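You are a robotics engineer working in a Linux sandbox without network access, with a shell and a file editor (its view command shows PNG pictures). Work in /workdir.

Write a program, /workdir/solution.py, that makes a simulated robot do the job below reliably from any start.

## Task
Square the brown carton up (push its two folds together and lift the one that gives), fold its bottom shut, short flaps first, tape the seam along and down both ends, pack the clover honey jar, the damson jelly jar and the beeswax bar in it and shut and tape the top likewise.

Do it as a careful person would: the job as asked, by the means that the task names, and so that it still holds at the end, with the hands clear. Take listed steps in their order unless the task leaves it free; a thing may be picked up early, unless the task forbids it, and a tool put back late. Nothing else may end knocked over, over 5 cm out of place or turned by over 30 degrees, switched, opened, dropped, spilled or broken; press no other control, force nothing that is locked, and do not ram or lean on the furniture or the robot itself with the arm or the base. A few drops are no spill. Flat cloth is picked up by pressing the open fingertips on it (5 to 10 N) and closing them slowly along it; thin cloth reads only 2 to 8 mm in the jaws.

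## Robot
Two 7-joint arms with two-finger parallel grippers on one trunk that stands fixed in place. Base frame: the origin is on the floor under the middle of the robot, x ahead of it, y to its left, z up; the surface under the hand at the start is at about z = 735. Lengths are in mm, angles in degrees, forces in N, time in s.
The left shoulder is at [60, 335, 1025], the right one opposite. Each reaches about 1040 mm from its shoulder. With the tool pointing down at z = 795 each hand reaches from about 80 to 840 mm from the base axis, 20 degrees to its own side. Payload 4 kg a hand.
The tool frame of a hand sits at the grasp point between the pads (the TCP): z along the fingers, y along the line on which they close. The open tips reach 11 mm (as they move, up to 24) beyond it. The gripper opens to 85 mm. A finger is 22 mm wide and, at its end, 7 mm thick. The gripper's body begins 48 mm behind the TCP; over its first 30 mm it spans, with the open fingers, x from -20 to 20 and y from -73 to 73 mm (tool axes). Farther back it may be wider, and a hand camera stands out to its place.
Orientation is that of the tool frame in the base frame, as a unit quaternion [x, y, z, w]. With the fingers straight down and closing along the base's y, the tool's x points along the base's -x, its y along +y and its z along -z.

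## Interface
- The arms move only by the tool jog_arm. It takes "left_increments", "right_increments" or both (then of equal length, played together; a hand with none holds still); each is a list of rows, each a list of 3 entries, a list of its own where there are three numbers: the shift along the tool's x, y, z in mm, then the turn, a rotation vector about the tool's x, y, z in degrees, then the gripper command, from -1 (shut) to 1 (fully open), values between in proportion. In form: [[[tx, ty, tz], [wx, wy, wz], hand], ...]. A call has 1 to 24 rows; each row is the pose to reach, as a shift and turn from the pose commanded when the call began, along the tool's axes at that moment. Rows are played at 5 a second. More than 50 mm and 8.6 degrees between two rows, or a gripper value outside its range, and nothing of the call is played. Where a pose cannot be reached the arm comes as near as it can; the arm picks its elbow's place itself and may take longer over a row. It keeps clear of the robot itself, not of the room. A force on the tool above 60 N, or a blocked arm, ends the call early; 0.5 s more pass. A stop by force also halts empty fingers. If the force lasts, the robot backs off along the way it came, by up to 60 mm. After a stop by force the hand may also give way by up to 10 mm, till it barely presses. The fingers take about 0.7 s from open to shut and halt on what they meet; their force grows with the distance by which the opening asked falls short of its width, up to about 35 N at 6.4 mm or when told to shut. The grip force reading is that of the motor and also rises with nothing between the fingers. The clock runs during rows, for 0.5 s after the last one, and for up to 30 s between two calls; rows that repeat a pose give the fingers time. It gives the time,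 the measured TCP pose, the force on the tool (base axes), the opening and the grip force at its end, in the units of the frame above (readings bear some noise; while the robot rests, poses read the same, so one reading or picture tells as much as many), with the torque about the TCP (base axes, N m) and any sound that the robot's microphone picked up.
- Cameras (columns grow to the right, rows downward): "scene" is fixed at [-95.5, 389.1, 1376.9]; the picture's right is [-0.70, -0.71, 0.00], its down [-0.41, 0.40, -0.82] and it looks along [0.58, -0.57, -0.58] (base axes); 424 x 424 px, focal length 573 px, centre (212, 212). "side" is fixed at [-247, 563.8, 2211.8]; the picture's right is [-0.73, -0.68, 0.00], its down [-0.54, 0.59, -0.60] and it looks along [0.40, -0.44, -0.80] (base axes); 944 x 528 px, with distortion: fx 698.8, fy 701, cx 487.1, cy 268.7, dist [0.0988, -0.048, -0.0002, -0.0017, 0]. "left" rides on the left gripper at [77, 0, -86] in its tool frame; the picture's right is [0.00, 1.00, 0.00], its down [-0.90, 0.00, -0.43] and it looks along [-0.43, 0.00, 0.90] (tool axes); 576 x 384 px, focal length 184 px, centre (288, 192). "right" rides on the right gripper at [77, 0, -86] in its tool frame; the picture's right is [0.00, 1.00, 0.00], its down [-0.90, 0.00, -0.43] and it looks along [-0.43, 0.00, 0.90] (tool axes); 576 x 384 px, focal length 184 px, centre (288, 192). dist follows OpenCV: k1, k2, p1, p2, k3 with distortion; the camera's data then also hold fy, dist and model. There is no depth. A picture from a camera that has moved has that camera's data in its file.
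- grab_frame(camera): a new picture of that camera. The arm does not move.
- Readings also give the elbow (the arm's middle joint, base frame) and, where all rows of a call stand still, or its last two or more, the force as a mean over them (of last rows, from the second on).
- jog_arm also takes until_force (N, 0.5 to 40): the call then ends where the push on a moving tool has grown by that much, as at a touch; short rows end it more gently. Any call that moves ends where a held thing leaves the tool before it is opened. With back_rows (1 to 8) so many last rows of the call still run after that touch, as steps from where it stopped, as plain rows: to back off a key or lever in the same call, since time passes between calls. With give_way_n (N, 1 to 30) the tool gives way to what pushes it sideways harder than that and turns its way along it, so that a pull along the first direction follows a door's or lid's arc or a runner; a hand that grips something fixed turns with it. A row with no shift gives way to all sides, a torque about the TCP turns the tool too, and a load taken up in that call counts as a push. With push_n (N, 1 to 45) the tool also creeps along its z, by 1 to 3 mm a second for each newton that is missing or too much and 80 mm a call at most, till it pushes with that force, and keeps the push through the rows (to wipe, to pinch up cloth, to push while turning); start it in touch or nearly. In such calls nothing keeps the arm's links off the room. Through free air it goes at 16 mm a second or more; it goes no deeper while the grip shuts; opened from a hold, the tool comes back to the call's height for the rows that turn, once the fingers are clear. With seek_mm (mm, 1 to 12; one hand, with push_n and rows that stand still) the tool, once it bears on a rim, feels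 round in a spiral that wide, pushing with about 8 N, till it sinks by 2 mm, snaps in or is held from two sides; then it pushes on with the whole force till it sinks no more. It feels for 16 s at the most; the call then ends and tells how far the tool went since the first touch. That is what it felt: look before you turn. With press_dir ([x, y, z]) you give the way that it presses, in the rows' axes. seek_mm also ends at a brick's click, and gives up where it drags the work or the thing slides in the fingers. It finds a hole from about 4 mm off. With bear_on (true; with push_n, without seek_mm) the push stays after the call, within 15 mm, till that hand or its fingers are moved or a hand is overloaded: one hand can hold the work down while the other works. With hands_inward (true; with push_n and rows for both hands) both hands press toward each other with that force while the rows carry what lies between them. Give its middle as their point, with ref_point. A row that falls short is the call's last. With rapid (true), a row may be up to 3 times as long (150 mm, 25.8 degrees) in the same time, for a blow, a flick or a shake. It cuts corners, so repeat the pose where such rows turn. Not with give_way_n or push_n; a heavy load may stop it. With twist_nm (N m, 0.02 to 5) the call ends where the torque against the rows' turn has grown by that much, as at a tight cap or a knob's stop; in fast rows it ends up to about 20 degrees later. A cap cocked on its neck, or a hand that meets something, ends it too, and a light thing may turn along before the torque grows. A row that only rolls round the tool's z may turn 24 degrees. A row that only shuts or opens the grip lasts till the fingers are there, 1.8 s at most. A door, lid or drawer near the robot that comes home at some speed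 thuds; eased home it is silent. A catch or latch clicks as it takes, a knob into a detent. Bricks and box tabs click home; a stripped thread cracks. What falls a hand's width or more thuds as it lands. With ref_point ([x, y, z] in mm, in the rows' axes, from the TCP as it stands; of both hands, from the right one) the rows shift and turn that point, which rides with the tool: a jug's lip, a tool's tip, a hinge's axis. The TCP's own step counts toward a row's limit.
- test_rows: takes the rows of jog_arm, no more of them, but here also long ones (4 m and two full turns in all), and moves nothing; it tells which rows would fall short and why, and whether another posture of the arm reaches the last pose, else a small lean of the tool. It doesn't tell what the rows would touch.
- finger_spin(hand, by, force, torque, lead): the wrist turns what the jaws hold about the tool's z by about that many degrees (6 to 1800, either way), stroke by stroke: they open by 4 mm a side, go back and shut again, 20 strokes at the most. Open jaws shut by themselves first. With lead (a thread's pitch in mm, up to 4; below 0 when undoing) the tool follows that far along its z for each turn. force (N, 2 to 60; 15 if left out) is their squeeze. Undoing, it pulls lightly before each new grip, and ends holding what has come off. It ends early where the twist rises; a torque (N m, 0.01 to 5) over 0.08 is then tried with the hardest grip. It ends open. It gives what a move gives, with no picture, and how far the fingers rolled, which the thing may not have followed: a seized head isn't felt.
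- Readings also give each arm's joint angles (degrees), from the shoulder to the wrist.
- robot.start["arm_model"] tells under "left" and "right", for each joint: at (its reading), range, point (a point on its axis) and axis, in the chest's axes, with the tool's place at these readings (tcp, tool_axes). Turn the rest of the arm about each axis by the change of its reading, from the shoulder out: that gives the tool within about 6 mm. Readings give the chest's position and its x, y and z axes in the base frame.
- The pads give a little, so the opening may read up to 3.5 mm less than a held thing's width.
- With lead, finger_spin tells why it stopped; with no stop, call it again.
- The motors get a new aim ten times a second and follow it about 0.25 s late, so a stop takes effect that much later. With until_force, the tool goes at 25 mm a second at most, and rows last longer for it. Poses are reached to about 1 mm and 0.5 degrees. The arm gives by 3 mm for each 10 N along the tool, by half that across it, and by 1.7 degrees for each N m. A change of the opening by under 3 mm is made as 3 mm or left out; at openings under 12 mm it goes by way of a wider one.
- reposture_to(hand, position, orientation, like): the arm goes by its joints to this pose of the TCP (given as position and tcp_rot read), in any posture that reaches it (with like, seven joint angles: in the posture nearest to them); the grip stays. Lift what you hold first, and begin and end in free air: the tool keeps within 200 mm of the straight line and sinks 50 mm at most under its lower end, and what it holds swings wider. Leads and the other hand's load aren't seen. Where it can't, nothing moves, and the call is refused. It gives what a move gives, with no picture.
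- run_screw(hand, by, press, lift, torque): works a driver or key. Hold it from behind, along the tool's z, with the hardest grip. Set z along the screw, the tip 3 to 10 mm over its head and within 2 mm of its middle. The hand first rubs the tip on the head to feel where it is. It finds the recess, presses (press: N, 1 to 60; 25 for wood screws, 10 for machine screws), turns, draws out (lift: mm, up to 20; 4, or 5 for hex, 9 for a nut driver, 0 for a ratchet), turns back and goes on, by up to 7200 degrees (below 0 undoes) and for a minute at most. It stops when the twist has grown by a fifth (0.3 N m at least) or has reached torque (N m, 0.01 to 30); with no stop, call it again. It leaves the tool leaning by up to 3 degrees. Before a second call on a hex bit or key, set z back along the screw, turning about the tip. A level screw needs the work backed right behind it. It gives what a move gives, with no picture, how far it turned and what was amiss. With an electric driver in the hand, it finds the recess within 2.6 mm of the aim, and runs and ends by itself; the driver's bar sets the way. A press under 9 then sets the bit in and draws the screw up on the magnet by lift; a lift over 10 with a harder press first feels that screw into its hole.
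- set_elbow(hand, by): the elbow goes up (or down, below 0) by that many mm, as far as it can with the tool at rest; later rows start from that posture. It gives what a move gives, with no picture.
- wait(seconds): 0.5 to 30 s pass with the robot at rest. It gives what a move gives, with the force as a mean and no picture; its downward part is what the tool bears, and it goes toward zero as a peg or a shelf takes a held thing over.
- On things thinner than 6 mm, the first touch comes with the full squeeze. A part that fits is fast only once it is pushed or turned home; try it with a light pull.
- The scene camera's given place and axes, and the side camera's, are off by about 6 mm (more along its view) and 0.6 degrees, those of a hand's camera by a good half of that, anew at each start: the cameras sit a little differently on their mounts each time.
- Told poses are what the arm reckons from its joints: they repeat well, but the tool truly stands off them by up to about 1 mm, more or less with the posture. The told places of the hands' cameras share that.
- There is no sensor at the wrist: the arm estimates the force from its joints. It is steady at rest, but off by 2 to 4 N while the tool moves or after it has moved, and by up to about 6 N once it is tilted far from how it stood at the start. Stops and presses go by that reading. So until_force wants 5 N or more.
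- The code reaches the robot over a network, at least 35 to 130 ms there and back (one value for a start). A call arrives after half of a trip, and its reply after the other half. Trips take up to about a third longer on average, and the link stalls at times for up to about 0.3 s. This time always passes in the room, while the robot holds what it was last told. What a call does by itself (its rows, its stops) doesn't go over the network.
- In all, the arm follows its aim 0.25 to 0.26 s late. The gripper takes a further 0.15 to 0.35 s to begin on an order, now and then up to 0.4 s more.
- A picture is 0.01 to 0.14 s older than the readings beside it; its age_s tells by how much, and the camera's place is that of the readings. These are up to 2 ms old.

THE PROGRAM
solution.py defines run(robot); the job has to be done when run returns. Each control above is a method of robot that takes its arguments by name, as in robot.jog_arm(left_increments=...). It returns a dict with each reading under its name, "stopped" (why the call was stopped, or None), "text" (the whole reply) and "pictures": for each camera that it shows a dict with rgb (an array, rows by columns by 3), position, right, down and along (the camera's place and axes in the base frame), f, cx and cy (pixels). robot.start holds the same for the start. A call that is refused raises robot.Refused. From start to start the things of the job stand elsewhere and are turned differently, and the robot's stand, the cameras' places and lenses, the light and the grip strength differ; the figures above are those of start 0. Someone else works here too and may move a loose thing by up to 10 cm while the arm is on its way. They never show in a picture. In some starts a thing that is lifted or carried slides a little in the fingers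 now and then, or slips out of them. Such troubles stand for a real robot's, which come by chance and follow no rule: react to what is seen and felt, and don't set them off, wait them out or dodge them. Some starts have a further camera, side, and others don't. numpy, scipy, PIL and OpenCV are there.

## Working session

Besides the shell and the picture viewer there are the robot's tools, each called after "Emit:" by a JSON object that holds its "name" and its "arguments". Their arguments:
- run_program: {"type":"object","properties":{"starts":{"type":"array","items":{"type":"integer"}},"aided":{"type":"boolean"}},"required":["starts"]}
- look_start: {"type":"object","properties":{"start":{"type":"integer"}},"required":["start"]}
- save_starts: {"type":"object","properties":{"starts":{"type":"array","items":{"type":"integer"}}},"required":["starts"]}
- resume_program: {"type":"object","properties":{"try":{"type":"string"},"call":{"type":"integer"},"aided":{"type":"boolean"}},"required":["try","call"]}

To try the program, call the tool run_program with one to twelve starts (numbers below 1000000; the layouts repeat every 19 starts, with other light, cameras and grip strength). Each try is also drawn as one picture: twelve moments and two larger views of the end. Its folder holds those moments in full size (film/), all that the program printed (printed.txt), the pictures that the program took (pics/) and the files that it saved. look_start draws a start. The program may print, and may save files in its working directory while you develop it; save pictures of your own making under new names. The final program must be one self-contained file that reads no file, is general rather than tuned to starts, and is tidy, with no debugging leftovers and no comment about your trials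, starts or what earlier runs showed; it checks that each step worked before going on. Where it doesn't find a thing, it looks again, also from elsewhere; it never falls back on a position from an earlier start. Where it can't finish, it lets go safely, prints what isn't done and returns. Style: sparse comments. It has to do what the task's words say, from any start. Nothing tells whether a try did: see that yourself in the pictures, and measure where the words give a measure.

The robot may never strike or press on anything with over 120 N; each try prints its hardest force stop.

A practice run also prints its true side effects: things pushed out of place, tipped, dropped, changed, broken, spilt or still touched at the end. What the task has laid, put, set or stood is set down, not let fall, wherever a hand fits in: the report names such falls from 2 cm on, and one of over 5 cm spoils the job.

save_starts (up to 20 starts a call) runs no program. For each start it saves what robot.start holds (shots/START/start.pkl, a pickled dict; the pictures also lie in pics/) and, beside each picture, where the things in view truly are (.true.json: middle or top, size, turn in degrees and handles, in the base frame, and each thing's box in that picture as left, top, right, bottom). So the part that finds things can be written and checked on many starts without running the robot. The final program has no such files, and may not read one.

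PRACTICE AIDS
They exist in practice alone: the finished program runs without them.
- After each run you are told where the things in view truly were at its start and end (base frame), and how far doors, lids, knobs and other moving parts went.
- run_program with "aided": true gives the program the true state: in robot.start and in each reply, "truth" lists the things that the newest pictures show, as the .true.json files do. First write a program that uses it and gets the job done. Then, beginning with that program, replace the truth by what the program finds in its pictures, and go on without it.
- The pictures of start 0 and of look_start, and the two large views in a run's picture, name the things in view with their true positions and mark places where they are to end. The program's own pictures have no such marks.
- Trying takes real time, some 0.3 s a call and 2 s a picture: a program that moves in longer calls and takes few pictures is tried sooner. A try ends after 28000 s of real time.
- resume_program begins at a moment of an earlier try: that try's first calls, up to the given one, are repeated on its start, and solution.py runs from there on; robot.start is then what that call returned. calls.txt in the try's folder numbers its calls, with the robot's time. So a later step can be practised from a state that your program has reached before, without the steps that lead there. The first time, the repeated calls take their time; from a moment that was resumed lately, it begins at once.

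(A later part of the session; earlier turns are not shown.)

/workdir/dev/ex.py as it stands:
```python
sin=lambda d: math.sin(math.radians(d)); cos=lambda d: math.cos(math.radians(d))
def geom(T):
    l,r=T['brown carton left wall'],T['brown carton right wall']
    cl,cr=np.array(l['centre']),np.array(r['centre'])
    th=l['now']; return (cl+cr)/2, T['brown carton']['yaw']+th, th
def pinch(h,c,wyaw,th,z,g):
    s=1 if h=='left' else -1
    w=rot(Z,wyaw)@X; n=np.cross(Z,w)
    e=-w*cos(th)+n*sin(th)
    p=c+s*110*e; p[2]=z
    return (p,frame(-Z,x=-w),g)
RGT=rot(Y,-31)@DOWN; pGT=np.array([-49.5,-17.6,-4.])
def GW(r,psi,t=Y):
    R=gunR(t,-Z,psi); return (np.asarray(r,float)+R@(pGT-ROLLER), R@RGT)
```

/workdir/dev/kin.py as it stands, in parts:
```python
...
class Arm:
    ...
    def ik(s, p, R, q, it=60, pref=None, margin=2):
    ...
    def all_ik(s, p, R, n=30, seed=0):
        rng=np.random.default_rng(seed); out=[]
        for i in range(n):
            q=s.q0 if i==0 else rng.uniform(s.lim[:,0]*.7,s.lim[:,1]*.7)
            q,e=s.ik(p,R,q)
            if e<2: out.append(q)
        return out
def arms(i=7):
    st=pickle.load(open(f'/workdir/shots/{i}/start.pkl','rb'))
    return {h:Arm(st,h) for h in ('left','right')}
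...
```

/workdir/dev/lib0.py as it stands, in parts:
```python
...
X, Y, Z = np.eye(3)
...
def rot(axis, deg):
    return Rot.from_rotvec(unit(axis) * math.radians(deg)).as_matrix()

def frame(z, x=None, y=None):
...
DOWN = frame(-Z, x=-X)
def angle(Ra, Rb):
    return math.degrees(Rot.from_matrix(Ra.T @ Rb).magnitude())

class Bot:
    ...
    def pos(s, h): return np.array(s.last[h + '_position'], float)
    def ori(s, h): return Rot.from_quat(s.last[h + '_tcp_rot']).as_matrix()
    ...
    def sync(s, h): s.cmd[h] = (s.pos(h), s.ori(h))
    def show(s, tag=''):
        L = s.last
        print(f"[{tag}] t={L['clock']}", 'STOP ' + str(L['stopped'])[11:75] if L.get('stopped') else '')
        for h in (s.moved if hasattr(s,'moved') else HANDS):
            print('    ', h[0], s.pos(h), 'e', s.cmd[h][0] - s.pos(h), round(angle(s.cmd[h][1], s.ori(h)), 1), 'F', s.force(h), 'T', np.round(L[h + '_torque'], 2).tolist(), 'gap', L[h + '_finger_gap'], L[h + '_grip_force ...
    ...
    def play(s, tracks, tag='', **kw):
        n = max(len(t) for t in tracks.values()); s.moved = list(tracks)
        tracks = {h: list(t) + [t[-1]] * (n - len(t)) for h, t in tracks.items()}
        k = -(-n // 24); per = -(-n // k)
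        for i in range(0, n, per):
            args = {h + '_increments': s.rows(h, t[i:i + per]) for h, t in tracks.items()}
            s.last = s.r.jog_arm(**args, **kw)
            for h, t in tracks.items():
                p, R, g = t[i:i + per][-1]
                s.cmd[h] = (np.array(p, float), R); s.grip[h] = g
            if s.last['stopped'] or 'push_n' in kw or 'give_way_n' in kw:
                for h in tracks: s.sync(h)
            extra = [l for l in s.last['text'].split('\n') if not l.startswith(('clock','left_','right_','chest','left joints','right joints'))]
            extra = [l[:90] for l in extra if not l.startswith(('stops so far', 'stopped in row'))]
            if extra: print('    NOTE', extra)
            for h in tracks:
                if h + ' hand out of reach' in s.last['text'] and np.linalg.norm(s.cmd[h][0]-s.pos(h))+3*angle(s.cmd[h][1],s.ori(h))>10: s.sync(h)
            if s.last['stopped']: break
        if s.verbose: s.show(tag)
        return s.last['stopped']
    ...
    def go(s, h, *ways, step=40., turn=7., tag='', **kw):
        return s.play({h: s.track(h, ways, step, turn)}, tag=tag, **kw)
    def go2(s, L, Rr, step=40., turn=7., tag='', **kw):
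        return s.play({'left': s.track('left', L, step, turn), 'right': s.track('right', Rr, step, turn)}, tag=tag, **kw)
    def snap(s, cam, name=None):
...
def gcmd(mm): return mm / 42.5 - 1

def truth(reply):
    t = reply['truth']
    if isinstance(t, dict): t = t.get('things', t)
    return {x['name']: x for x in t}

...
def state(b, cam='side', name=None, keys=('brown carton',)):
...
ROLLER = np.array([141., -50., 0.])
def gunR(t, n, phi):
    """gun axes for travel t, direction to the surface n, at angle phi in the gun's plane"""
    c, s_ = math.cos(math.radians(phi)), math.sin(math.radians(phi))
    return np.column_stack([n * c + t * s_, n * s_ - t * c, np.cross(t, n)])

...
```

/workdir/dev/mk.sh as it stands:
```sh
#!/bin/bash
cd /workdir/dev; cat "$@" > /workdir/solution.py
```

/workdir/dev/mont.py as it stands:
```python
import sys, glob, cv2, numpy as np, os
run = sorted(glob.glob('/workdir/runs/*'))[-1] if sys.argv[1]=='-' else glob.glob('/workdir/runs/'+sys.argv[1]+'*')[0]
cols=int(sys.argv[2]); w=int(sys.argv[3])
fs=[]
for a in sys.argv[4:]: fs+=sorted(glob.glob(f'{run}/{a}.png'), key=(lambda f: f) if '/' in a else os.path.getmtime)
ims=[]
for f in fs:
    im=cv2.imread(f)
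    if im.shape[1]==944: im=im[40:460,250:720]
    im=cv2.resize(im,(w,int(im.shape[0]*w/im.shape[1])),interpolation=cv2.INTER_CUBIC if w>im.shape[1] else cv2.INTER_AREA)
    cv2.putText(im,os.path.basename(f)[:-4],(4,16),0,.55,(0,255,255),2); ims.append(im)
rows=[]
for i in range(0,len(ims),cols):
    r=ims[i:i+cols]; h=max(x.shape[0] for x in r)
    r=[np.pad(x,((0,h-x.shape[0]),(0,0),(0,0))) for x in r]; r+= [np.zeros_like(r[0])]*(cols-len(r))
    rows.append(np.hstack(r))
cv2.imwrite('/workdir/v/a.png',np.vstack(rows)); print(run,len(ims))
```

```bash
cd /workdir/dev
tail -1 ../runs/017*/calls.txt
cat > t4.py <<'E'
from kin import *
from lib0 import *
exec(open('ex.py').read())
A=arms(7)['right']
def grip(delta,flip):
    return rot(Y,-delta)@DOWN@(rot(Z,180) if flip else np.eye(3)), np.array([-42,-16,0.])
def path(c,az,psis,RG,pG):
    t=rot(Z,az)@Y; out=[]
    def W(s,z,psi):
        R=gunR(t,-Z,psi); return (c+t*s+Z*z+R@(pG-ROLLER),R@RG)
    a,b,d=psis
    for k in np.linspace(0,1,3): out.append(W(-126,-60+73*k,a))
    for k in np.linspace(0,1,7): out.append(W(-126+252*k,13,a+(b-a)*k))
    for k in np.linspace(0,1,3): out.append(W(126,13,b+(d-b)*k))
    out.append(W(126,-60,d))
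    return out
if __name__=='__main__':
  for top in (915,843):
   for delta in (0,30,45):
    for flip in (0,1):
        if delta>30 and not flip: continue
        RG,pG=grip(delta,flip)
        P=path(np.array([489,-217,top]),0,(5,-30,-60),RG,pG)
        best=None
        for q in A.all_ik(*P[0],n=12):
            qs=[];es=[]
            for p,R in P:
                q,e=A.ik(p,R,q,pref=np.r_[q[0],40,q[2],80,0,0,0] ); qs.append(q); es.append(e)
            qs=np.array(qs); m=np.minimum(qs-A.lim[:,0],A.lim[:,1]-qs).min()-max(es)
            if best is None or m>best[0]: best=(m,qs,es)
        print(top,delta,flip,best and (round(best[0]),best[1][[0,5,9,-1]].round().astype(int).tolist(),round(max(best[2]))))
E
python t4.py; python -c "
from kin import *
print(arms(7)['right'].lim.tolist())"
```

```text
100 159.3 s grab_frame
915 0 0 None
915 0 1 None
915 30 0 None
915 30 1 None
915 45 1 (15, [[-96, 35, -106, 129, 74, 30, 121], [-87, 17, -122, 118, 61, 48, 116], [-101, -26, -151, 87, 44, 66, 122], [-102, -57, -157, 68, 47, 83, 127]], 0)
843 0 0 None
843 0 1 None
843 30 0 None
843 30 1 None
843 45 1 (6, [[-46, 9, -28, 139, 60, -16, 134], [-79, -29, -69, 128, 118, -26, 53], [-79, -75, -70, 94, 133, -62, 8], [-86, -105, -60, 68, 129, -85, 2]], 0)
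[[-175.0, 175.0], [-126.0, 126.0], [-175.0, 175.0], [2.0, 145.0], [-175.0, 175.0], [-117.0, 117.0], [-175.0, 175.0]]
```

```bash
cd /workdir/dev; cat >> ex.py <<'E'
RGT=rot(Y,-45)@DOWN@rot(Z,180); pGT=np.array([-44,-16,0.])
E
python - <<'E'
import re
s=open('/workdir/dev/lib0.py').read()
s=s.replace("""                if h + ' hand out of reach' in s.last['text'] and np.linalg.norm(s.cmd[h][0]-s.pos(h))+3*angle(s.cmd[h][1],s.ori(h))>10: s.sync(h)
            if s.last['stopped']: break""","""                if h + ' hand out of reach' in s.last['text'] and np.linalg.norm(s.cmd[h][0]-s.pos(h))+3*angle(s.cmd[h][1],s.ori(h))>10:
                    s.sync(h); s.show('REACH'); raise SystemExit
            if s.last['stopped']: break""").replace("extra = [l[:90]","extra = [l[:150]")
open('/workdir/dev/lib0.py','w').write(s)
E
cat > e15.py <<'E'
def run(robot):
    b = Bot(robot); b.verbose=False
    T=truth(robot.start); gun=dict(centre=[444,-513,764],yaw=5)
    c,wy,th=geom(T); print(c,wy,th)
    def both(f,*w,**k): b.go2([f('left',*x) for x in w],[f('right',*x) for x in w],**k)
    def lp(h,i,z,tilt=35):
        s=1 if h=='left' else -1
        R=frame(-Z*cos(tilt)-s*Y*sin(tilt),x=-X)
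        return (c-s*X*(75-i)+Z*(50.5+z)-R[:,2]*24,R,-1)
    b.go2([(b.pos('left')+Z*70,)],[(b.pos('right')+Z*70,)])
    both(lp,(-30,130),(-30,55))
    ar=[(48*sin(x)-15*cos(x),48*cos(x)+8*sin(x)) for x in np.linspace(10,90,8)]
    both(lp,*ar,step=10); b.show('in')
    state(b,'scene','long')
    both(lp,(35,30),(20,70),step=20)
    state(b,'scene')
    both(lp,(35,30),ar[-1],step=20)
    robot.wait(seconds=30)
    both(lp,(35,30),(20,70),(20,120),step=20)
    state(b,'scene','rel')
    G = rot(Z, gun['yaw']); g=np.array(gun['centre'])
    pg = g + G@[-38,-16,0]
    R=frame(-Z*cos(40)-Y*sin(40),x=-Y)
    F=rot(Z,180)
    b.go2([(c+[0,150,220],R,1)],[(np.r_[pg[0]+30,pg[1],1000], G@DOWN@rot(Z,90), gcmd(50)),(pg+Z*90,G@DOWN@F)])
    b.go('right', (pg,),(None,None,-1),(None,None,-1)); b.show('grip')
    b.go('right', (pg+Z*10,),(pg+Z*10+X*90,),(pg+X*90,),step=8)
    g=g+X*90; pg=g+G@pGT
    b.go('right',(None,None,gcmd(50)),(None,),(pg+Z*20,G@RGT),(pg,),(None,None,-1),(None,None,-1),(None,None,-1)); b.show('grip')
    b.go('right',(None,),(None,),(None,))
    b.go('right', (pg+Z*10,), step=5)
    b.go('right', (pg+Z*300,), step=20, tag='lift')
    T=state(b,'side',keys=['red tape gun']); b.show()
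    c,wy,th=geom(T); print(c,wy,th)
    b.go('left',(c+[0,85,130],),(c+[0,85,75],),step=10)
    b.go('left',(c+[0,85,50],),step=3,until_force=8); b.show('hold')
    state(b,'scene','hold')
    b.go('right',GW(c+[0,-170,60],5),step=25,turn=5); b.show('ready')
    state(b,'scene','ready'); b.snap('left','readyl'); b.snap('side','readys'); b.snap('right','readyr')
E
./mk.sh lib0.py ex.py e15.py
```

```text
(no output)
```

Emit:
{"name": "resume_program", "arguments": {"try": "017_start7", "call": 100, "aided": true}}

```text
start 7: the program ran to its end; ended at 243 s after 28 calls; force stops 0; side effects: porch carton back bottom is still touched; porch carton front bottom is still touched; porch tape gun is still touched; picture: runs/018_start7/film.png
truly, at the start (base frame, mm): brown carton middle [412.0, -151.0, 737.0], turned -90.0 degrees; clover honey jar middle [482.0, 173.0, 768.0], turned -95.0 degrees; brown carton inside top [367.0, -151.0, 813.0], turned -90.0 degrees; damson jelly jar middle [558.0, 68.0, 768.0], turned 1.0 degrees; beeswax bar middle [346.0, 61.0, 747.0], turned 84.0 degrees; brown carton back top flap middle [500.0, -302.0, 746.0], turned to 0.0 degrees (shut 90.0, open 0.0); brown carton back wall middle [411.0, -301.0, 746.0], turned to 178.0 degrees (shut 90.0, open 0.0); brown carton back bottom flap middle [322.0, -300.0, 746.0], turned to 0.0 degrees (shut 90.0, open 0.0); brown carton front top flap middle [501.0, -152.0, 737.0], turned to 0.0 degrees (shut 90.0, open 0.0); brown carton left top flap middle [497.0, -117.0, 743.0], turned to 0.0 degrees (shut 90.0, open 0.0); brown carton left wall middle [412.0, -116.0, 743.0], turned to 2.0 degrees (shut 90.0, open 0.0); red tape gun middle [444.0, -513.0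, 764.0], turned 5.0 degrees; brown carton front bottom flap middle [323.0, -150.0, 737.0], turned to 0.0 degrees (shut 90.0, open 0.0); brown carton left bottom flap middle [327.0, -115.0, 743.0], turned to 0.0 degrees (shut 90.0, open 0.0); carton leaflet middle [759.0, -200.0, 868.0], turned -90.0 degrees
truly, at the end (base frame, mm): brown carton middle [410.0, -213.0, 861.0], turned -91.0 degrees; clover honey jar middle [482.0, 173.0, 768.0], turned -95.0 degrees; brown carton inside top [487.0, -215.0, 906.0], turned -91.0 degrees; damson jelly jar middle [558.0, 68.0, 768.0], turned 1.0 degrees; beeswax bar middle [340.0, 59.0, 747.0], turned 85.0 degrees; brown carton left bottom flap middle [487.0, -144.0, 904.0], turned to 96.5 degrees (shut 90.0, open 0.0); red tape gun middle [485.0, -452.0, 1056.0], turned 91.0 degrees; brown carton left wall middle [490.0, -106.0, 861.0], turned to 87.4 degrees (shut 90.0, open 0.0); brown carton front bottom flap middle [448.0, -214.0, 917.0], turned to 81.9 degrees (shut 90.0, open 0.0); brown carton back bottom flap middle [526.0, -222.0, 918.0], turned to 81.2 degrees (shut 90.0, open 0.0); brown carton back wall middle [564.0, -223.0, 861.0], turned to 92.6 degrees (shut 90.0, open 0.0); brown carton left top flap middle [490.0, -106.0, 777.0], turned to -0.0 degrees (shut 90.0, open 0.0); brown carton right bottom flap middle [487.0, -292.0, 904.0], turned to 96.6 degrees (shut 90.0, open 0.0); brown carton front top flap middle [411.0, -213.0, 773.0], turned to 1.1 degrees (shut 90.0, open 0.0); brown carton back top flap middle [563.0, -223.0, 773.0], turned to 0.9 degrees (shut 90.0, open 0.0); brown carton right wall middle [484.0, -330.0, 861.0], turned to 87.4 degrees (shut 90.0, open 0.0)
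truly, parts that move: brown carton back top flap turns from 90 (shut) to 0 (open) degrees: 0 at the start, 0 to 1.7 on the way, 0.9 at the end; brown carton back wall turns from 90 (shut) to 0 (open) degrees: 178 at the start, 91 to 178 on the way, 92.6 at the end; brown carton back bottom flap turns from 90 (shut) to 0 (open) degrees: 0 at the start, 0 to 84.8 on the way, 81.2 at the end; brown carton front top flap turns from 90 (shut) to 0 (open) degrees: 0 at the start, -0.4 to 1.1 on the way, 1.1 at the end; brown carton left top flap turns from 90 (shut) to 0 (open) degrees: 0 at the start, 0 to 0 on the way, -0 at the end; brown carton left wall turns from 90 (shut) to 0 (open) degrees: 2 at the start, 2 to 89 on the way, 87.4 at the end; brown carton front bottom flap turns from 90 (shut) to 0 (open) degrees: 0 at the start, 0 to 84.2 on the way, 81.9 at the end; brown carton left bottom flap turns from 90 (shut) to 0 (open) degrees: 0 at the start, 0 to 158.8 on the way, 96.5 at the end
[ 489. -217.  861.] -2.5 87.5
[in] t=166.8 
     l [ 460.4 -205.3  943.1] e [ 1.6  2.1 -3.9] 0.6 F [-6.   2.1  5.9] T [-0.16, -0.44, 0.25] gap 0.0 21.4 q [11, 55, -64, 80, 38, 41, 109]
     r [ 517.5 -230.8  942.3] e [-1.5  0.  -3.1] 0.5 F [ 1.3 -0.1  2.6] T [0.33, 0.18, 0.08] gap 0.0 20.8 q [-50, 70, -95, 96, 45, 67, 138]
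  STATE long bbf=82.9 fbf=82.4 lbf=96.5 rbf=96.6 bw=92.4 lw=87.6 rw=87.6 btf=1.1 ftf=0.8 rtf=0.0 ltf=-0.0 | carton [410.0, -213.0, 861.0] yaw -91.0 tilt 90
  STATE  bbf=41.1 fbf=40.6 lbf=96.5 rbf=96.6 bw=92.6 lw=87.4 rw=87.4 btf=1.1 ftf=0.8 ltf=-0.0 rtf=0.0 | carton [411.0, -213.0, 861.0] yaw -91.0 tilt 90
  STATE rel bbf=49.8 fbf=49.4 lbf=96.5 rbf=96.6 bw=92.6 lw=87.4 rw=87.4 btf=0.8 ftf=1.1 ltf=-0.0 rtf=0.0 | carton [410.0, -213.0, 861.0] yaw -91.0 tilt 90
[grip] t=212.5 
     r [ 407.4 -532.2  763.1] e [ 0.1 -0.1  0.9] 0.2 F [ 0.1 -1.2  0.5] T [-0.02, 0.11, 0.24] gap 21.8 26.0 q [-54, 45, -35, 114, 44, 35, -5]
[grip] t=221.3 
     r [ 491.1 -533.   763.6] e [0.5 0.2 0.4] 0.1 F [ 0.2 -2.5  1.9] T [0.1, 0.46, 0.42] gap 22.6 25.6 q [-56, 51, -12, 132, 44, -40, 12]
  STATE  lbf=96.5 fbf=49.4 bbf=49.8 lw=87.4 bw=92.6 rw=87.4 rbf=96.6 ltf=-0.0 ftf=1.1 rtf=0.0 | gun [534.0, -512.0, 1063.0] yaw 5.0 tilt 0
[] t=227.7 
     r [ 490.3 -533.4 1063.2] e [1.3 0.6 0.8] 0.3 F [ 3.  -0.1 -6. ] T [-0.33, 0.57, 0.03] gap 22.6 26.1 q [-76, 7, -33, 115, 130, -39, -96]
[ 487. -218.  861.] -3.5999999999999943 87.4
[hold] t=234.5 STOP row 9 (left hand): the force on the tool changed by as much as w
     l [ 488.4 -135.2  932.2] e [0. 0. 0.] 0.0 F [-4.3  4.   9.6] T [-0.13, -0.5, 0.41] gap 88.1 3.3 q [3, 48, -51, 90, 7, 28, 50]
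  STATE hold lbf=96.5 lw=87.4 fbf=81.9 bbf=81.2 bw=92.6 ltf=-0.0 rbf=96.6 ftf=1.0 btf=1.1 rw=87.4 | carton [410.0, -213.0, 861.0] yaw -91.0 tilt 90
[ready] t=242.8 
     r [ 485.3 -439.  1101.8] e [1.7 1.  0.5] 0.4 F [ 1.6 -1.1 -5.3] T [0.08, 0.24, 0.25] gap 22.6 25.3 q [-73, -7, -36, 118, 128, -42, 66]
  STATE ready lbf=96.5 lw=87.4 fbf=81.9 bbf=81.2 bw=92.6 ltf=-0.0 rbf=96.6 ftf=1.1 btf=0.9 rw=87.4 | carton [410.0, -213.0, 861.0] yaw -91.0 tilt 90
```

```bash
cd /workdir/dev; python mont.py - 4 350 long rel hold 'ready*'; tail -1 ../runs/018*/calls.txt; grep STATE ../runs/018*/printed.txt | cut -c1-100
```

```text
/workdir/runs/018_start7 7
128 243.4 s grab_frame
  STATE long bbf=82.9 fbf=82.4 lbf=96.5 rbf=96.6 bw=92.4 lw=87.6 rw=87.6 btf=1.1 ftf=0.8 rtf=0.0 ltf
  STATE  bbf=41.1 fbf=40.6 lbf=96.5 rbf=96.6 bw=92.6 lw=87.4 rw=87.4 btf=1.1 ftf=0.8 ltf=-0.0 rtf=0.
  STATE rel bbf=49.8 fbf=49.4 lbf=96.5 rbf=96.6 bw=92.6 lw=87.4 rw=87.4 btf=0.8 ftf=1.1 ltf=-0.0 rtf
  STATE  lbf=96.5 fbf=49.4 bbf=49.8 lw=87.4 bw=92.6 rw=87.4 rbf=96.6 ltf=-0.0 ftf=1.1 rtf=0.0 | gun 
  STATE hold lbf=96.5 lw=87.4 fbf=81.9 bbf=81.2 bw=92.6 ltf=-0.0 rbf=96.6 ftf=1.0 btf=1.1 rw=87.4 | 
  STATE ready lbf=96.5 lw=87.4 fbf=81.9 bbf=81.2 bw=92.6 ltf=-0.0 rbf=96.6 ftf=1.1 btf=0.9 rw=87.4 |
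```

View /workdir/v/a.png

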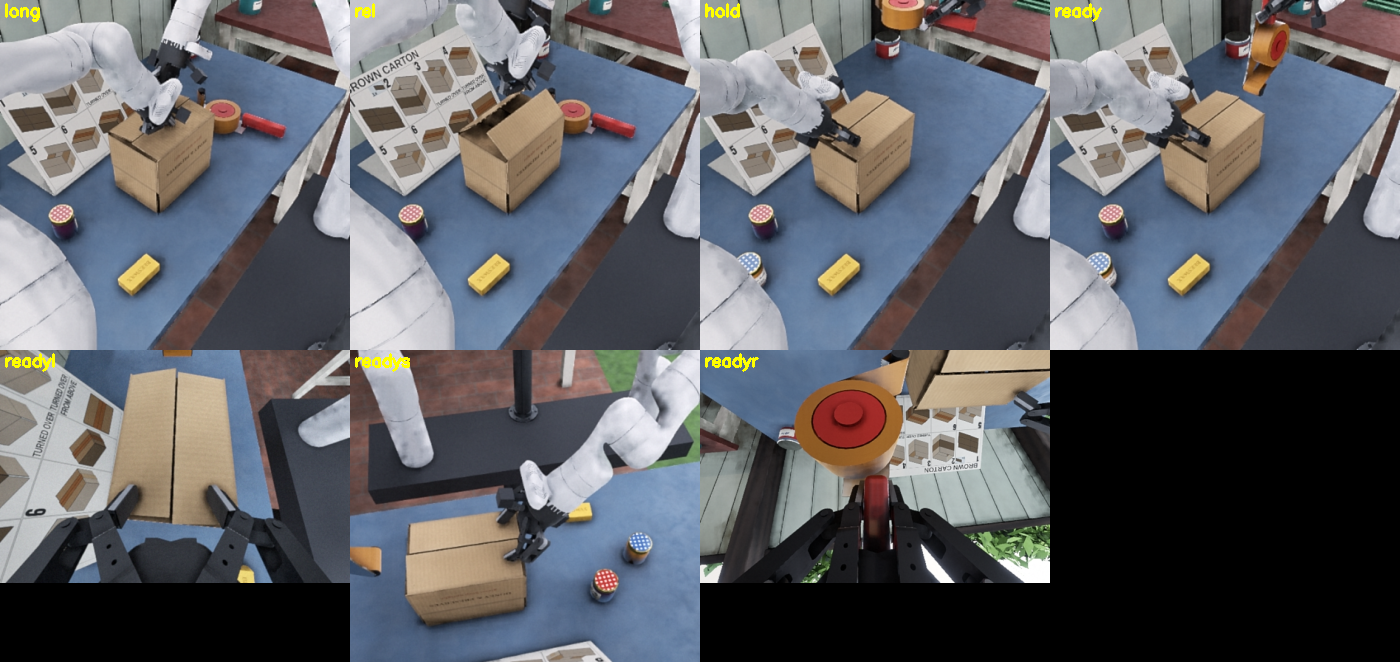

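```bash
cd /workdir/dev
cat > e16.py <<'E'
def run(robot):
    b = Bot(robot); b.verbose=False; b.grip['right']=-1; b.grip['left']=1
    c=np.array([487,-218,861.]); t=rot(Z,-1.5)@Y
    top=861+50.5+2
    def W(s,z,psi): return GW(np.r_[(c+t*s)[:2],top+z],psi,t)
    b.go('left',(b.pos('left')-Z*12,),step=2); b.show('hold'); state(b,'scene')
    b.go('right',W(-145,20,5),W(-145,-55,5),step=20)
    b.go('right',W(-115,-55,5),step=2,until_force=5); b.show('touch')
    s0=(b.pos('right')-W(0,-55,5)[0])@t; print('s0',s0)
    b.go('right',W(s0+4,-55,5),step=2); b.show('press')
    state(b,'right','a0')
    b.go('right',W(s0+4,-25,5),step=5); b.show('up')
    state(b,'right','a1')
    b.go('right',W(s0+4,0,5),step=5); b.show('up')
    b.go('right',*[W(s0+14-10*cos(a),10*sin(a),5) for a in (20,40,60,80,90)],W(s0+50,10,5),step=5); b.show('top')
    state(b,'right','a2'); b.snap('left','l2'); b.snap('scene','s2')
    b.go('right',W(-20,10,0),step=8); b.show('top')
    state(b,'right','a3'); b.snap('left','l3'); b.snap('scene','s3')
E
./mk.sh lib0.py ex.py e16.py
```

```text
(no output)
```

Emit:
{"name": "resume_program", "arguments": {"try": "018_start7", "call": 128, "aided": true}}

```text
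start 7: the program ran to its end; ended at 263 s after 17 calls; force stops 0; side effects: porch carton back bottom is still touched; porch carton front bottom is still touched; porch tape gun is still touched; picture: runs/019_start7/film.png
truly, at the start (base frame, mm): brown carton middle [412.0, -151.0, 737.0], turned -90.0 degrees; clover honey jar middle [482.0, 173.0, 768.0], turned -95.0 degrees; brown carton inside top [367.0, -151.0, 813.0], turned -90.0 degrees; damson jelly jar middle [558.0, 68.0, 768.0], turned 1.0 degrees; beeswax bar middle [346.0, 61.0, 747.0], turned 84.0 degrees; brown carton back top flap middle [500.0, -302.0, 746.0], turned to 0.0 degrees (shut 90.0, open 0.0); brown carton back wall middle [411.0, -301.0, 746.0], turned to 178.0 degrees (shut 90.0, open 0.0); brown carton back bottom flap middle [322.0, -300.0, 746.0], turned to 0.0 degrees (shut 90.0, open 0.0); brown carton front top flap middle [501.0, -152.0, 737.0], turned to 0.0 degrees (shut 90.0, open 0.0); brown carton left top flap middle [497.0, -117.0, 743.0], turned to 0.0 degrees (shut 90.0, open 0.0); brown carton left wall middle [412.0, -116.0, 743.0], turned to 2.0 degrees (shut 90.0, open 0.0); red tape gun middle [444.0, -513.0, 764.0], turned 5.0 degrees; brown carton front bottom flap middle [323.0, -150.0, 737.0], turned to 0.0 degrees (shut 90.0, open 0.0); brown carton left bottom flap middle [327.0, -115.0, 743.0], turned to 0.0 degrees (shut 90.0, open 0.0); carton leaflet middle [759.0, -200.0, 868.0], turned -90.0 degrees
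truly, at the end (base frame, mm): brown carton middle [398.0, -179.0, 863.0], turned -102.0 degrees; clover honey jar middle [482.0, 173.0, 768.0], turned -95.0 degrees; brown carton inside top [473.0, -194.0, 908.0], turned -102.0 degrees; damson jelly jar middle [558.0, 68.0, 768.0], turned 1.0 degrees; beeswax bar middle [340.0, 59.0, 747.0], turned 85.0 degrees; brown carton left bottom flap middle [491.0, -119.0, 904.0], turned to 96.4 degrees (shut 90.0, open 0.0); brown carton back bottom flap middle [513.0, -195.0, 919.0], turned to 82.0 degrees (shut 90.0, open 0.0); red tape gun middle [483.0, -309.0, 1072.0], turned -116.0 degrees; brown carton front bottom flap middle [436.0, -186.0, 917.0], turned to 85.2 degrees (shut 90.0, open 0.0); brown carton left wall middle [497.0, -82.0, 861.0], turned to 92.5 degrees (shut 90.0, open 0.0); brown carton back wall middle [550.0, -204.0, 863.0], turned to 87.5 degrees (shut 90.0, open 0.0); brown carton right bottom flap middle [457.0, -263.0, 907.0], turned to 96.5 degrees (shut 90.0, open 0.0); brown carton left top flap middle [497.0, -83.0, 776.0], turned to -0.0 degrees (shut 90.0, open 0.0); brown carton back top flap middle [549.0, -205.0, 774.0], turned to 1.6 degrees (shut 90.0, open 0.0); brown carton right wall middle [451.0, -301.0, 865.0], turned to 92.5 degrees (shut 90.0, open 0.0); brown carton front top flap middle [398.0, -180.0, 774.0], turned to 0.2 degrees (shut 90.0, open 0.0)
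truly, parts that move: brown carton back top flap turns from 90 (shut) to 0 (open) degrees: 0 at the start, 0 to 1.6 on the way, 1.6 at the end; brown carton back wall turns from 90 (shut) to 0 (open) degrees: 178 at the start, 87.5 to 178 on the way, 87.5 at the end; brown carton back bottom flap turns from 90 (shut) to 0 (open) degrees: 0 at the start, 0 to 89.7 on the way, 82 at the end; brown carton front top flap turns from 90 (shut) to 0 (open) degrees: 0 at the start, -0.4 to 1.1 on the way, 0.2 at the end; brown carton left top flap turns from 90 (shut) to 0 (open) degrees: 0 at the start, 0 to 0 on the way, -0 at the end; brown carton left wall turns from 90 (shut) to 0 (open) degrees: 2 at the start, 2 to 92.5 on the way, 92.5 at the end; brown carton front bottom flap turns from 90 (shut) to 0 (open) degrees: 0 at the start, 0 to 90.5 on the way, 85.2 at the end; brown carton left bottom flap turns from 90 (shut) to 0 (open) degrees: 0 at the start, 0 to 96.5 on the way, 96.4 at the end
[hold] t=245.2 
     l [ 488.2 -135.4  926.5] e [ 0.   0.3 -6.2] 0.4 F [-2.5  2.3 18.4] T [0.01, 0.0, 0.32] gap 88.1 2.4 q [3, 49, -51, 91, 7, 27, 51]
  STATE  lbf=96.5 lw=87.4 fbf=90.5 bbf=89.4 bw=92.6 ltf=-0.0 rbf=96.6 ftf=1.0 btf=1.0 rw=87.4 | carton [410.0, -213.0, 861.0] yaw -91.0 tilt 90
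[touch] t=251.1 STOP row 16 (right hand): the force on the tool changed by as much as
     r [ 482.1 -388.  1040.2] e [0. 0. 0.] 0.0 F [ 0.2 -2.1 -4.5] T [-0.43, 0.23, 0.14] gap 22.6 25.6 q [-67, -6, -44, 131, 115, -24, 73]
s0 -120.0755801491172
[press] t=252.3 
     r [ 483.2 -388.2 1040.4] e [-0.5  4.2 -0.6] 0.9 F [ 1.6 -7.1 -4.2] T [-1.33, 0.32, 0.04] gap 22.6 25.7 q [-67, -6, -43, 130, 115, -24, 73]
  STATE a0 lbf=96.4 lw=87.4 fbf=83.5 bbf=82.4 bw=92.6 ltf=-0.0 rbf=96.6 rw=87.4 ftf=0.4 btf=1.5 | carton [412.0, -213.0, 861.0] yaw -91.0 tilt 90
    NOTE ['heard: rip']
[up] t=254.4 
     r [ 482.8 -387.6 1069.6] e [-0.1  3.6  0.2] 0.8 F [ 1.9 -5.6 -4.8] T [-1.2, 0.4, -0.06] gap 22.6 25.9 q [-69, -10, -42, 126, 123, -32, 65]
  STATE a1 lbf=96.4 lw=87.4 fbf=83.5 bbf=82.4 bw=92.6 ltf=-0.0 rbf=96.6 ftf=0.3 btf=1.5 rw=87.4 | carton [412.0, -212.0, 862.0] yaw -91.0 tilt 90
    NOTE ['heard: rip']
[up] t=256.2 
     r [ 482.6 -387.9 1095.8] e [ 0.1  3.9 -1. ] 0.6 F [ 0.  -6.7 -3.8] T [-1.13, 0.39, 0.1] gap 22.6 25.8 q [-70, -13, -40, 122, 127, -38, 60]
[top] t=259.4 
     r [ 484.4 -344.5 1108.1] e [-0.5  6.5 -3.3] 1.7 F [ 2.  -9.3 -2.2] T [-1.66, 0.12, 0.13] gap 27.4 25.2 q [-71, -19, -45, 122, 127, -39, 52]
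  STATE a2 lbf=96.4 lw=90.8 bbf=80.5 fbf=82.7 bw=89.2 rbf=96.6 ltf=-0.0 btf=1.4 ftf=-0.1 rw=90.8 | carton [408.0, -203.0, 861.0] yaw -94.0 tilt 90
[top] t=262.3 
     r [ 484.7 -277.4 1110.5] e [ 0.9  5.4 -2. ] 1.6 F [-0.4 -9.4 -2.5] T [-1.68, 0.3, 0.34] gap 34.0 25.0 q [-73, -30, -54, 120, 129, -41, 41]
  STATE a3 lbf=96.4 bbf=82.0 fbf=85.2 lw=92.5 bw=87.5 rbf=96.5 ltf=-0.0 btf=1.6 rw=92.5 ftf=0.2 | carton [398.0, -179.0, 863.0] yaw -102.0 tilt 90
```

```bash
cd /workdir/dev; python mont.py - 3 460 'a?' 'l?' 's?'; tail -1 ../runs/019*/calls.txt
```

```text
/workdir/runs/019_start7 8
145 262.7 s grab_frame
```

View /workdir/v/a.png

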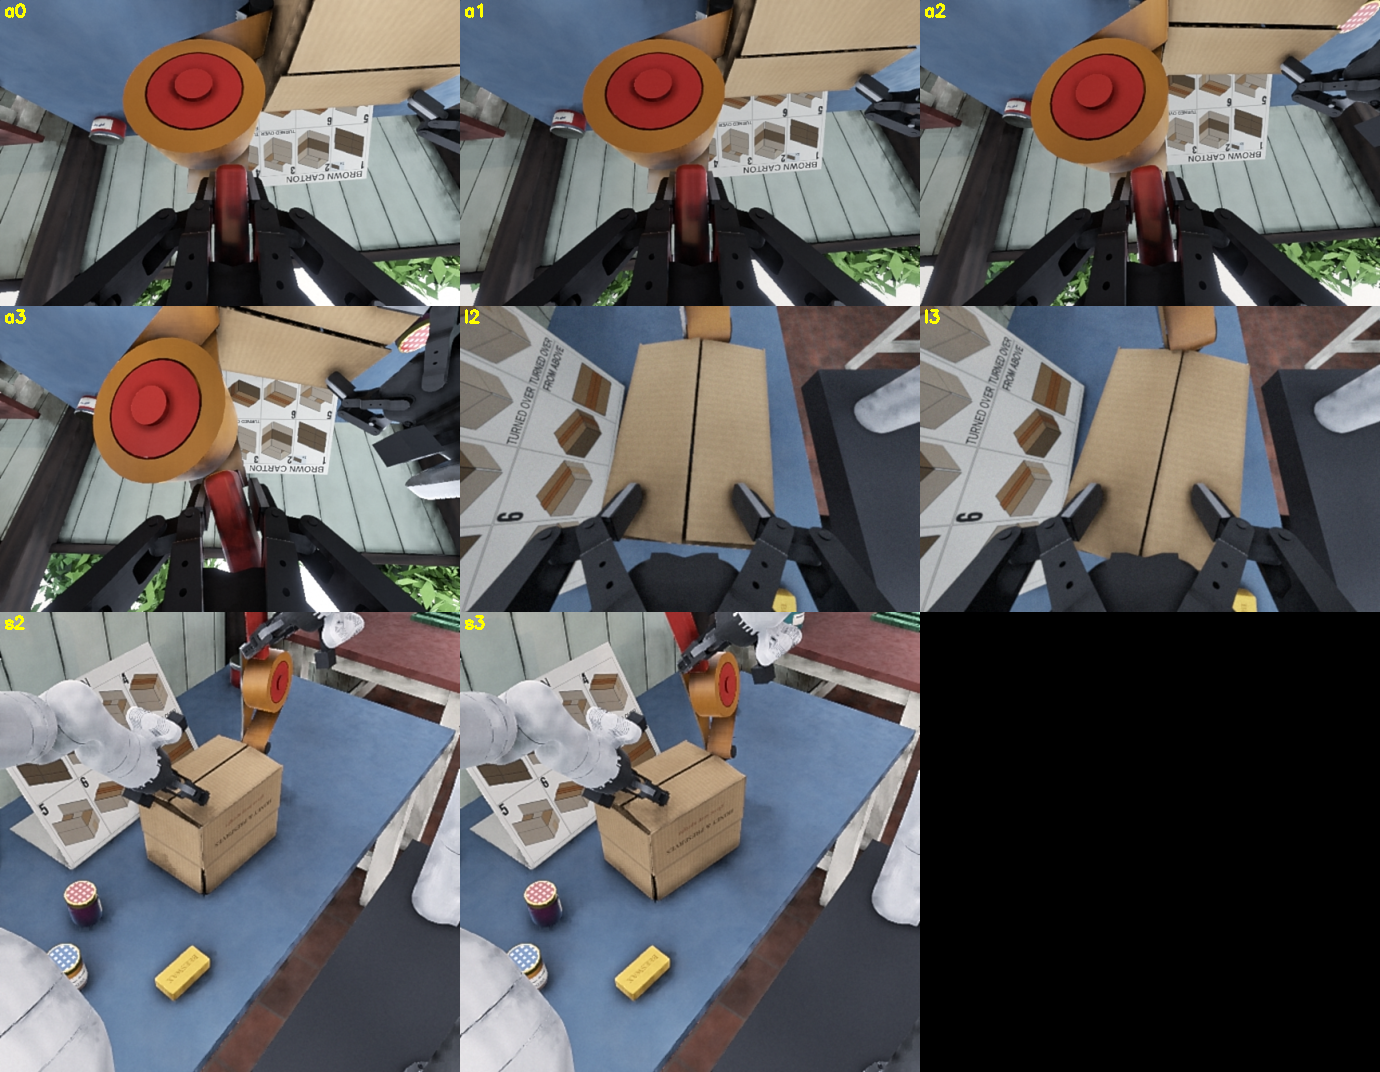

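```bash
cd /workdir/dev
cat > e16.py <<'E'
def run(robot):
    b = Bot(robot); b.verbose=False; b.grip['right']=-1; b.grip['left']=1
    c=np.array([487,-218,861.]); t=rot(Z,-1.5)@Y
    top=861+50.5+2
    def W(s,z,psi): return GW(np.r_[(c+t*s)[:2],top+z],psi,t)
    b.go('left',(b.pos('left')-Z*12,),step=2)
    b.go('right',W(-145,20,5),W(-135,-55,5),step=20); b.show('near')
    for s in (-126,-123,-120):
        b.go('right',W(s,-55,5),step=2); b.show(s)
    s0=-120
    b.go('right',W(s0,-25,5),step=5); b.show('up')
    b.go('right',W(s0,0,5),step=5); b.show('up')
    b.go('right',*[W(s0+13-13*cos(a),16*sin(a),5) for a in (20,40,60,80,90)],step=5); b.show('top')
    state(b,'scene','s1')
    b.go('right',W(-90,12,5),step=5); b.show('top')
    b.go('right',W(-70,10,0),step=5); b.show('top')
    state(b,'right','a2'); b.snap('left','l2'); b.snap('scene','s2')
    b.go('right',W(-20,10,-5),step=8); b.show('top')
    state(b,'right','a3'); b.snap('left','l3'); b.snap('scene','s3')
    b.go('right',W(-20,70,-5),step=8); b.show('lift')
    state(b,'right','a4'); b.snap('left','l4'); b.snap('scene','s4')
E
./mk.sh lib0.py ex.py e16.py
```

```text
(no output)
```

Emit:
{"name": "resume_program", "arguments": {"try": "018_start7", "call": 128, "aided": true}}

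```text
start 7: the program ran to its end; ended at 266 s after 22 calls; force stops 0; side effects: porch carton back bottom is still touched; porch carton front bottom is still touched; porch tape gun is still touched; picture: runs/020_start7/film.png
truly, at the start (base frame, mm): brown carton middle [412.0, -151.0, 737.0], turned -90.0 degrees; clover honey jar middle [482.0, 173.0, 768.0], turned -95.0 degrees; brown carton inside top [367.0, -151.0, 813.0], turned -90.0 degrees; damson jelly jar middle [558.0, 68.0, 768.0], turned 1.0 degrees; beeswax bar middle [346.0, 61.0, 747.0], turned 84.0 degrees; brown carton back top flap middle [500.0, -302.0, 746.0], turned to 0.0 degrees (shut 90.0, open 0.0); brown carton back wall middle [411.0, -301.0, 746.0], turned to 178.0 degrees (shut 90.0, open 0.0); brown carton back bottom flap middle [322.0, -300.0, 746.0], turned to 0.0 degrees (shut 90.0, open 0.0); brown carton front top flap middle [501.0, -152.0, 737.0], turned to 0.0 degrees (shut 90.0, open 0.0); brown carton left top flap middle [497.0, -117.0, 743.0], turned to 0.0 degrees (shut 90.0, open 0.0); brown carton left wall middle [412.0, -116.0, 743.0], turned to 2.0 degrees (shut 90.0, open 0.0); red tape gun middle [444.0, -513.0, 764.0], turned 5.0 degrees; brown carton front bottom flap middle [323.0, -150.0, 737.0], turned to 0.0 degrees (shut 90.0, open 0.0); brown carton left bottom flap middle [327.0, -115.0, 743.0], turned to 0.0 degrees (shut 90.0, open 0.0); carton leaflet middle [759.0, -200.0, 868.0], turned -90.0 degrees
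truly, at the end (base frame, mm): brown carton middle [411.0, -213.0, 861.0], turned -91.0 degrees; clover honey jar middle [482.0, 173.0, 768.0], turned -95.0 degrees; brown carton inside top [487.0, -215.0, 906.0], turned -91.0 degrees; damson jelly jar middle [558.0, 68.0, 768.0], turned 1.0 degrees; beeswax bar middle [340.0, 59.0, 747.0], turned 85.0 degrees; brown carton left bottom flap middle [488.0, -144.0, 904.0], turned to 96.4 degrees (shut 90.0, open 0.0); brown carton left wall middle [490.0, -106.0, 861.0], turned to 87.4 degrees (shut 90.0, open 0.0); red tape gun middle [485.0, -276.0, 1126.0], turned -90.0 degrees; brown carton front bottom flap middle [449.0, -214.0, 912.0], turned to 90.5 degrees (shut 90.0, open 0.0); brown carton back bottom flap middle [526.0, -222.0, 912.0], turned to 90.5 degrees (shut 90.0, open 0.0); brown carton back wall middle [564.0, -223.0, 861.0], turned to 92.6 degrees (shut 90.0, open 0.0); brown carton left top flap middle [490.0, -106.0, 777.0], turned to -0.0 degrees (shut 90.0, open 0.0); brown carton right bottom flap middle [487.0, -292.0, 904.0], turned to 96.6 degrees (shut 90.0, open 0.0); brown carton front top flap middle [411.0, -213.0, 773.0], turned to 0.9 degrees (shut 90.0, open 0.0); brown carton back top flap middle [563.0, -223.0, 773.0], turned to 1.1 degrees (shut 90.0, open 0.0); brown carton right wall middle [484.0, -330.0, 861.0], turned to 87.4 degrees (shut 90.0, open 0.0)
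truly, parts that move: brown carton back top flap turns from 90 (shut) to 0 (open) degrees: 0 at the start, 0 to 1.1 on the way, 1.1 at the end; brown carton back wall turns from 90 (shut) to 0 (open) degrees: 178 at the start, 92.6 to 178 on the way, 92.6 at the end; brown carton back bottom flap turns from 90 (shut) to 0 (open) degrees: 0 at the start, 0 to 90.5 on the way, 90.5 at the end; brown carton front top flap turns from 90 (shut) to 0 (open) degrees: 0 at the start, 0 to 1.1 on the way, 0.9 at the end; brown carton left top flap turns from 90 (shut) to 0 (open) degrees: 0 at the start, 0 to 0 on the way, -0 at the end; brown carton left wall turns from 90 (shut) to 0 (open) degrees: 2 at the start, 2 to 87.4 on the way, 87.4 at the end; brown carton front bottom flap turns from 90 (shut) to 0 (open) degrees: 0 at the start, 0 to 90.5 on the way, 90.5 at the end; brown carton left bottom flap turns from 90 (shut) to 0 (open) degrees: 0 at the start, 0 to 96.5 on the way, 96.4 at the end
[near] t=247.0 
     r [ 481.8 -402.9 1039.8] e [ 0.4 -0.   0. ] 0.5 F [ 0.4 -1.8 -2.4] T [0.07, 0.43, 0.35] gap 22.6 25.3 q [-68, -5, -41, 130, 116, -26, 76]
[-126] t=248.6 
     r [ 482.5 -393.2 1039.9] e [-0.1 -0.7 -0.1] 0.5 F [ 3.5  0.3 -4.8] T [-0.14, 0.51, 0.15] gap 22.6 25.1 q [-68, -5, -42, 130, 116, -26, 74]
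[-123] t=249.7 
     r [ 482.2 -391.4 1039.3] e [0.3 0.5 0.5] 0.8 F [ 1.4 -0.7 -5.5] T [-0.47, -0.04, 0.05] gap 22.6 26.1 q [-67, -6, -42, 130, 116, -25, 74]
[-120] t=250.7 
     r [ 482.5 -388.9 1039.8] e [0.1 1.  0. ] 1.2 F [ 1.9 -4.1 -5.5] T [-0.5, 0.26, 0.22] gap 22.6 25.6 q [-67, -6, -43, 130, 116, -24, 73]
[up] t=252.5 
     r [ 482.2 -388.9 1069.6] e [0.4 1.  0.2] 1.2 F [ 1.2 -1.1 -7.9] T [-0.71, 0.12, -0.08] gap 22.6 25.7 q [-69, -10, -41, 126, 123, -32, 65]
[up] t=254.1 
     r [ 481.7 -388.1 1094.7] e [0.9 0.2 0.1] 1.3 F [ 1.3 -4.6 -6.5] T [-0.37, 0.07, 0.05] gap 22.6 24.8 q [-72, -13, -41, 123, 126, -38, 61]
[top] t=256.1 
     r [ 482.6 -373.9 1110.1] e [ 0.3 -1.   0.7] 0.4 F [ 2.4 -2.4 -6.5] T [0.34, 0.08, 0.27] gap 22.6 25.8 q [-72, -16, -41, 121, 127, -42, 57]
  STATE s1 lbf=96.4 lw=87.4 fbf=90.5 bbf=90.4 bw=92.6 ltf=-0.0 rbf=96.6 ftf=0.9 btf=1.1 rw=87.4 | carton [411.0, -213.0, 861.0] yaw -91.0 tilt 90
    NOTE ['heard: rip']
[top] t=257.7 
     r [ 482.8 -357.3 1108.3] e [ 0.5 -0.6 -1.5] 0.3 F [ 2.3 -3.1  0.6] T [0.36, 0.2, 0.43] gap 22.6 25.5 q [-71, -17, -43, 121, 127, -41, 55]
    NOTE ['heard: rip']
[top] t=259.9 
     r [ 483.9 -321.7 1111.8] e [ 0.4 -0.3 -3.3] 0.1 F [ 2.5 -2.8  6.4] T [0.29, 0.35, 0.34] gap 22.6 25.7 q [-73, -24, -49, 121, 129, -40, 48]
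  STATE a2 lbf=96.4 lw=87.4 fbf=90.5 bbf=90.5 bw=92.6 ltf=-0.0 rbf=96.6 ftf=0.9 btf=1.1 rw=87.4 | carton [411.0, -213.0, 861.0] yaw -91.0 tilt 90
    NOTE ['heard: rip, rip']
[top] t=262.7 
     r [ 485.3 -256.2 1113.9] e [ 0.7  0.5 -3.1] 0.6 F [ 1.3 -2.7  5.6] T [0.05, 0.34, 0.38] gap 22.6 25.6 q [-74, -35, -56, 118, 130, -43, 38]
  STATE a3 lbf=96.4 lw=87.4 fbf=90.5 bbf=90.5 bw=92.6 ltf=-0.0 rbf=96.6 ftf=0.9 btf=1.1 rw=87.4 | carton [411.0, -213.0, 861.0] yaw -91.0 tilt 90
[lift] t=265.3 
     r [ 485.3 -255.1 1169.5] e [ 0.7 -0.6  1.3] 0.5 F [ 1.8 -1.  -4.3] T [0.0, 0.29, 0.18] gap 22.6 25.6 q [-74, -36, -51, 109, 134, -53, 34]
  STATE a4 lbf=96.5 lw=87.4 fbf=90.5 bbf=90.5 bw=92.6 ltf=-0.0 rbf=96.6 ftf=0.9 btf=1.1 rw=87.4 | carton [411.0, -213.0, 861.0] yaw -91.0 tilt 90
```

```bash
cd /workdir/dev; python mont.py - 3 460 'l?' 's[234]'; cat ../runs/020*/calls.txt | tail -n +129 | tr '\n' ';'; head -14 ../runs/020*/printed.txt | cut -c1-130
```

```text
/workdir/runs/020_start7 6
129 245.2 s jog_arm;130 247.0 s jog_arm;131 248.6 s jog_arm;132 249.7 s jog_arm;133 250.7 s jog_arm;134 252.5 s jog_arm;135 254.1 s jog_arm;136 256.1 s jog_arm;137 256.3 s grab_frame;138 257.7 s jog_arm;139 259.9 s jog_arm;140 260.0 s grab_frame;141 260.1 s grab_frame;142 260.3 s grab_frame;143 262.7 s jog_arm;144 262.8 s grab_frame;145 263.0 s grab_frame;146 263.1 s grab_frame;147 265.3 s jog_arm;148 265.5 s grab_frame;149 265.6 s grab_frame;150 265.8 s grab_frame;[near] t=247.0 
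     r [ 481.8 -402.9 1039.8] e [ 0.4 -0.   0. ] 0.5 F [ 0.4 -1.8 -2.4] T [0.07, 0.43, 0.35] gap 22.6 25.3 q [-68, -5, -41, 130, 1
[-126] t=248.6 
     r [ 482.5 -393.2 1039.9] e [-0.1 -0.7 -0.1] 0.5 F [ 3.5  0.3 -4.8] T [-0.14, 0.51, 0.15] gap 22.6 25.1 q [-68, -5, -42, 130, 
[-123] t=249.7 
     r [ 482.2 -391.4 1039.3] e [0.3 0.5 0.5] 0.8 F [ 1.4 -0.7 -5.5] T [-0.47, -0.04, 0.05] gap 22.6 26.1 q [-67, -6, -42, 130, 11
[-120] t=250.7 
     r [ 482.5 -388.9 1039.8] e [0.1 1.  0. ] 1.2 F [ 1.9 -4.1 -5.5] T [-0.5, 0.26, 0.22] gap 22.6 25.6 q [-67, -6, -43, 130, 116,
[up] t=252.5 
     r [ 482.2 -388.9 1069.6] e [0.4 1.  0.2] 1.2 F [ 1.2 -1.1 -7.9] T [-0.71, 0.12, -0.08] gap 22.6 25.7 q [-69, -10, -41, 126, 1
[up] t=254.1 
     r [ 481.7 -388.1 1094.7] e [0.9 0.2 0.1] 1.3 F [ 1.3 -4.6 -6.5] T [-0.37, 0.07, 0.05] gap 22.6 24.8 q [-72, -13, -41, 123, 12
[top] t=256.1 
     r [ 482.6 -373.9 1110.1] e [ 0.3 -1.   0.7] 0.4 F [ 2.4 -2.4 -6.5] T [0.34, 0.08, 0.27] gap 22.6 25.8 q [-72, -16, -41, 121, 
```

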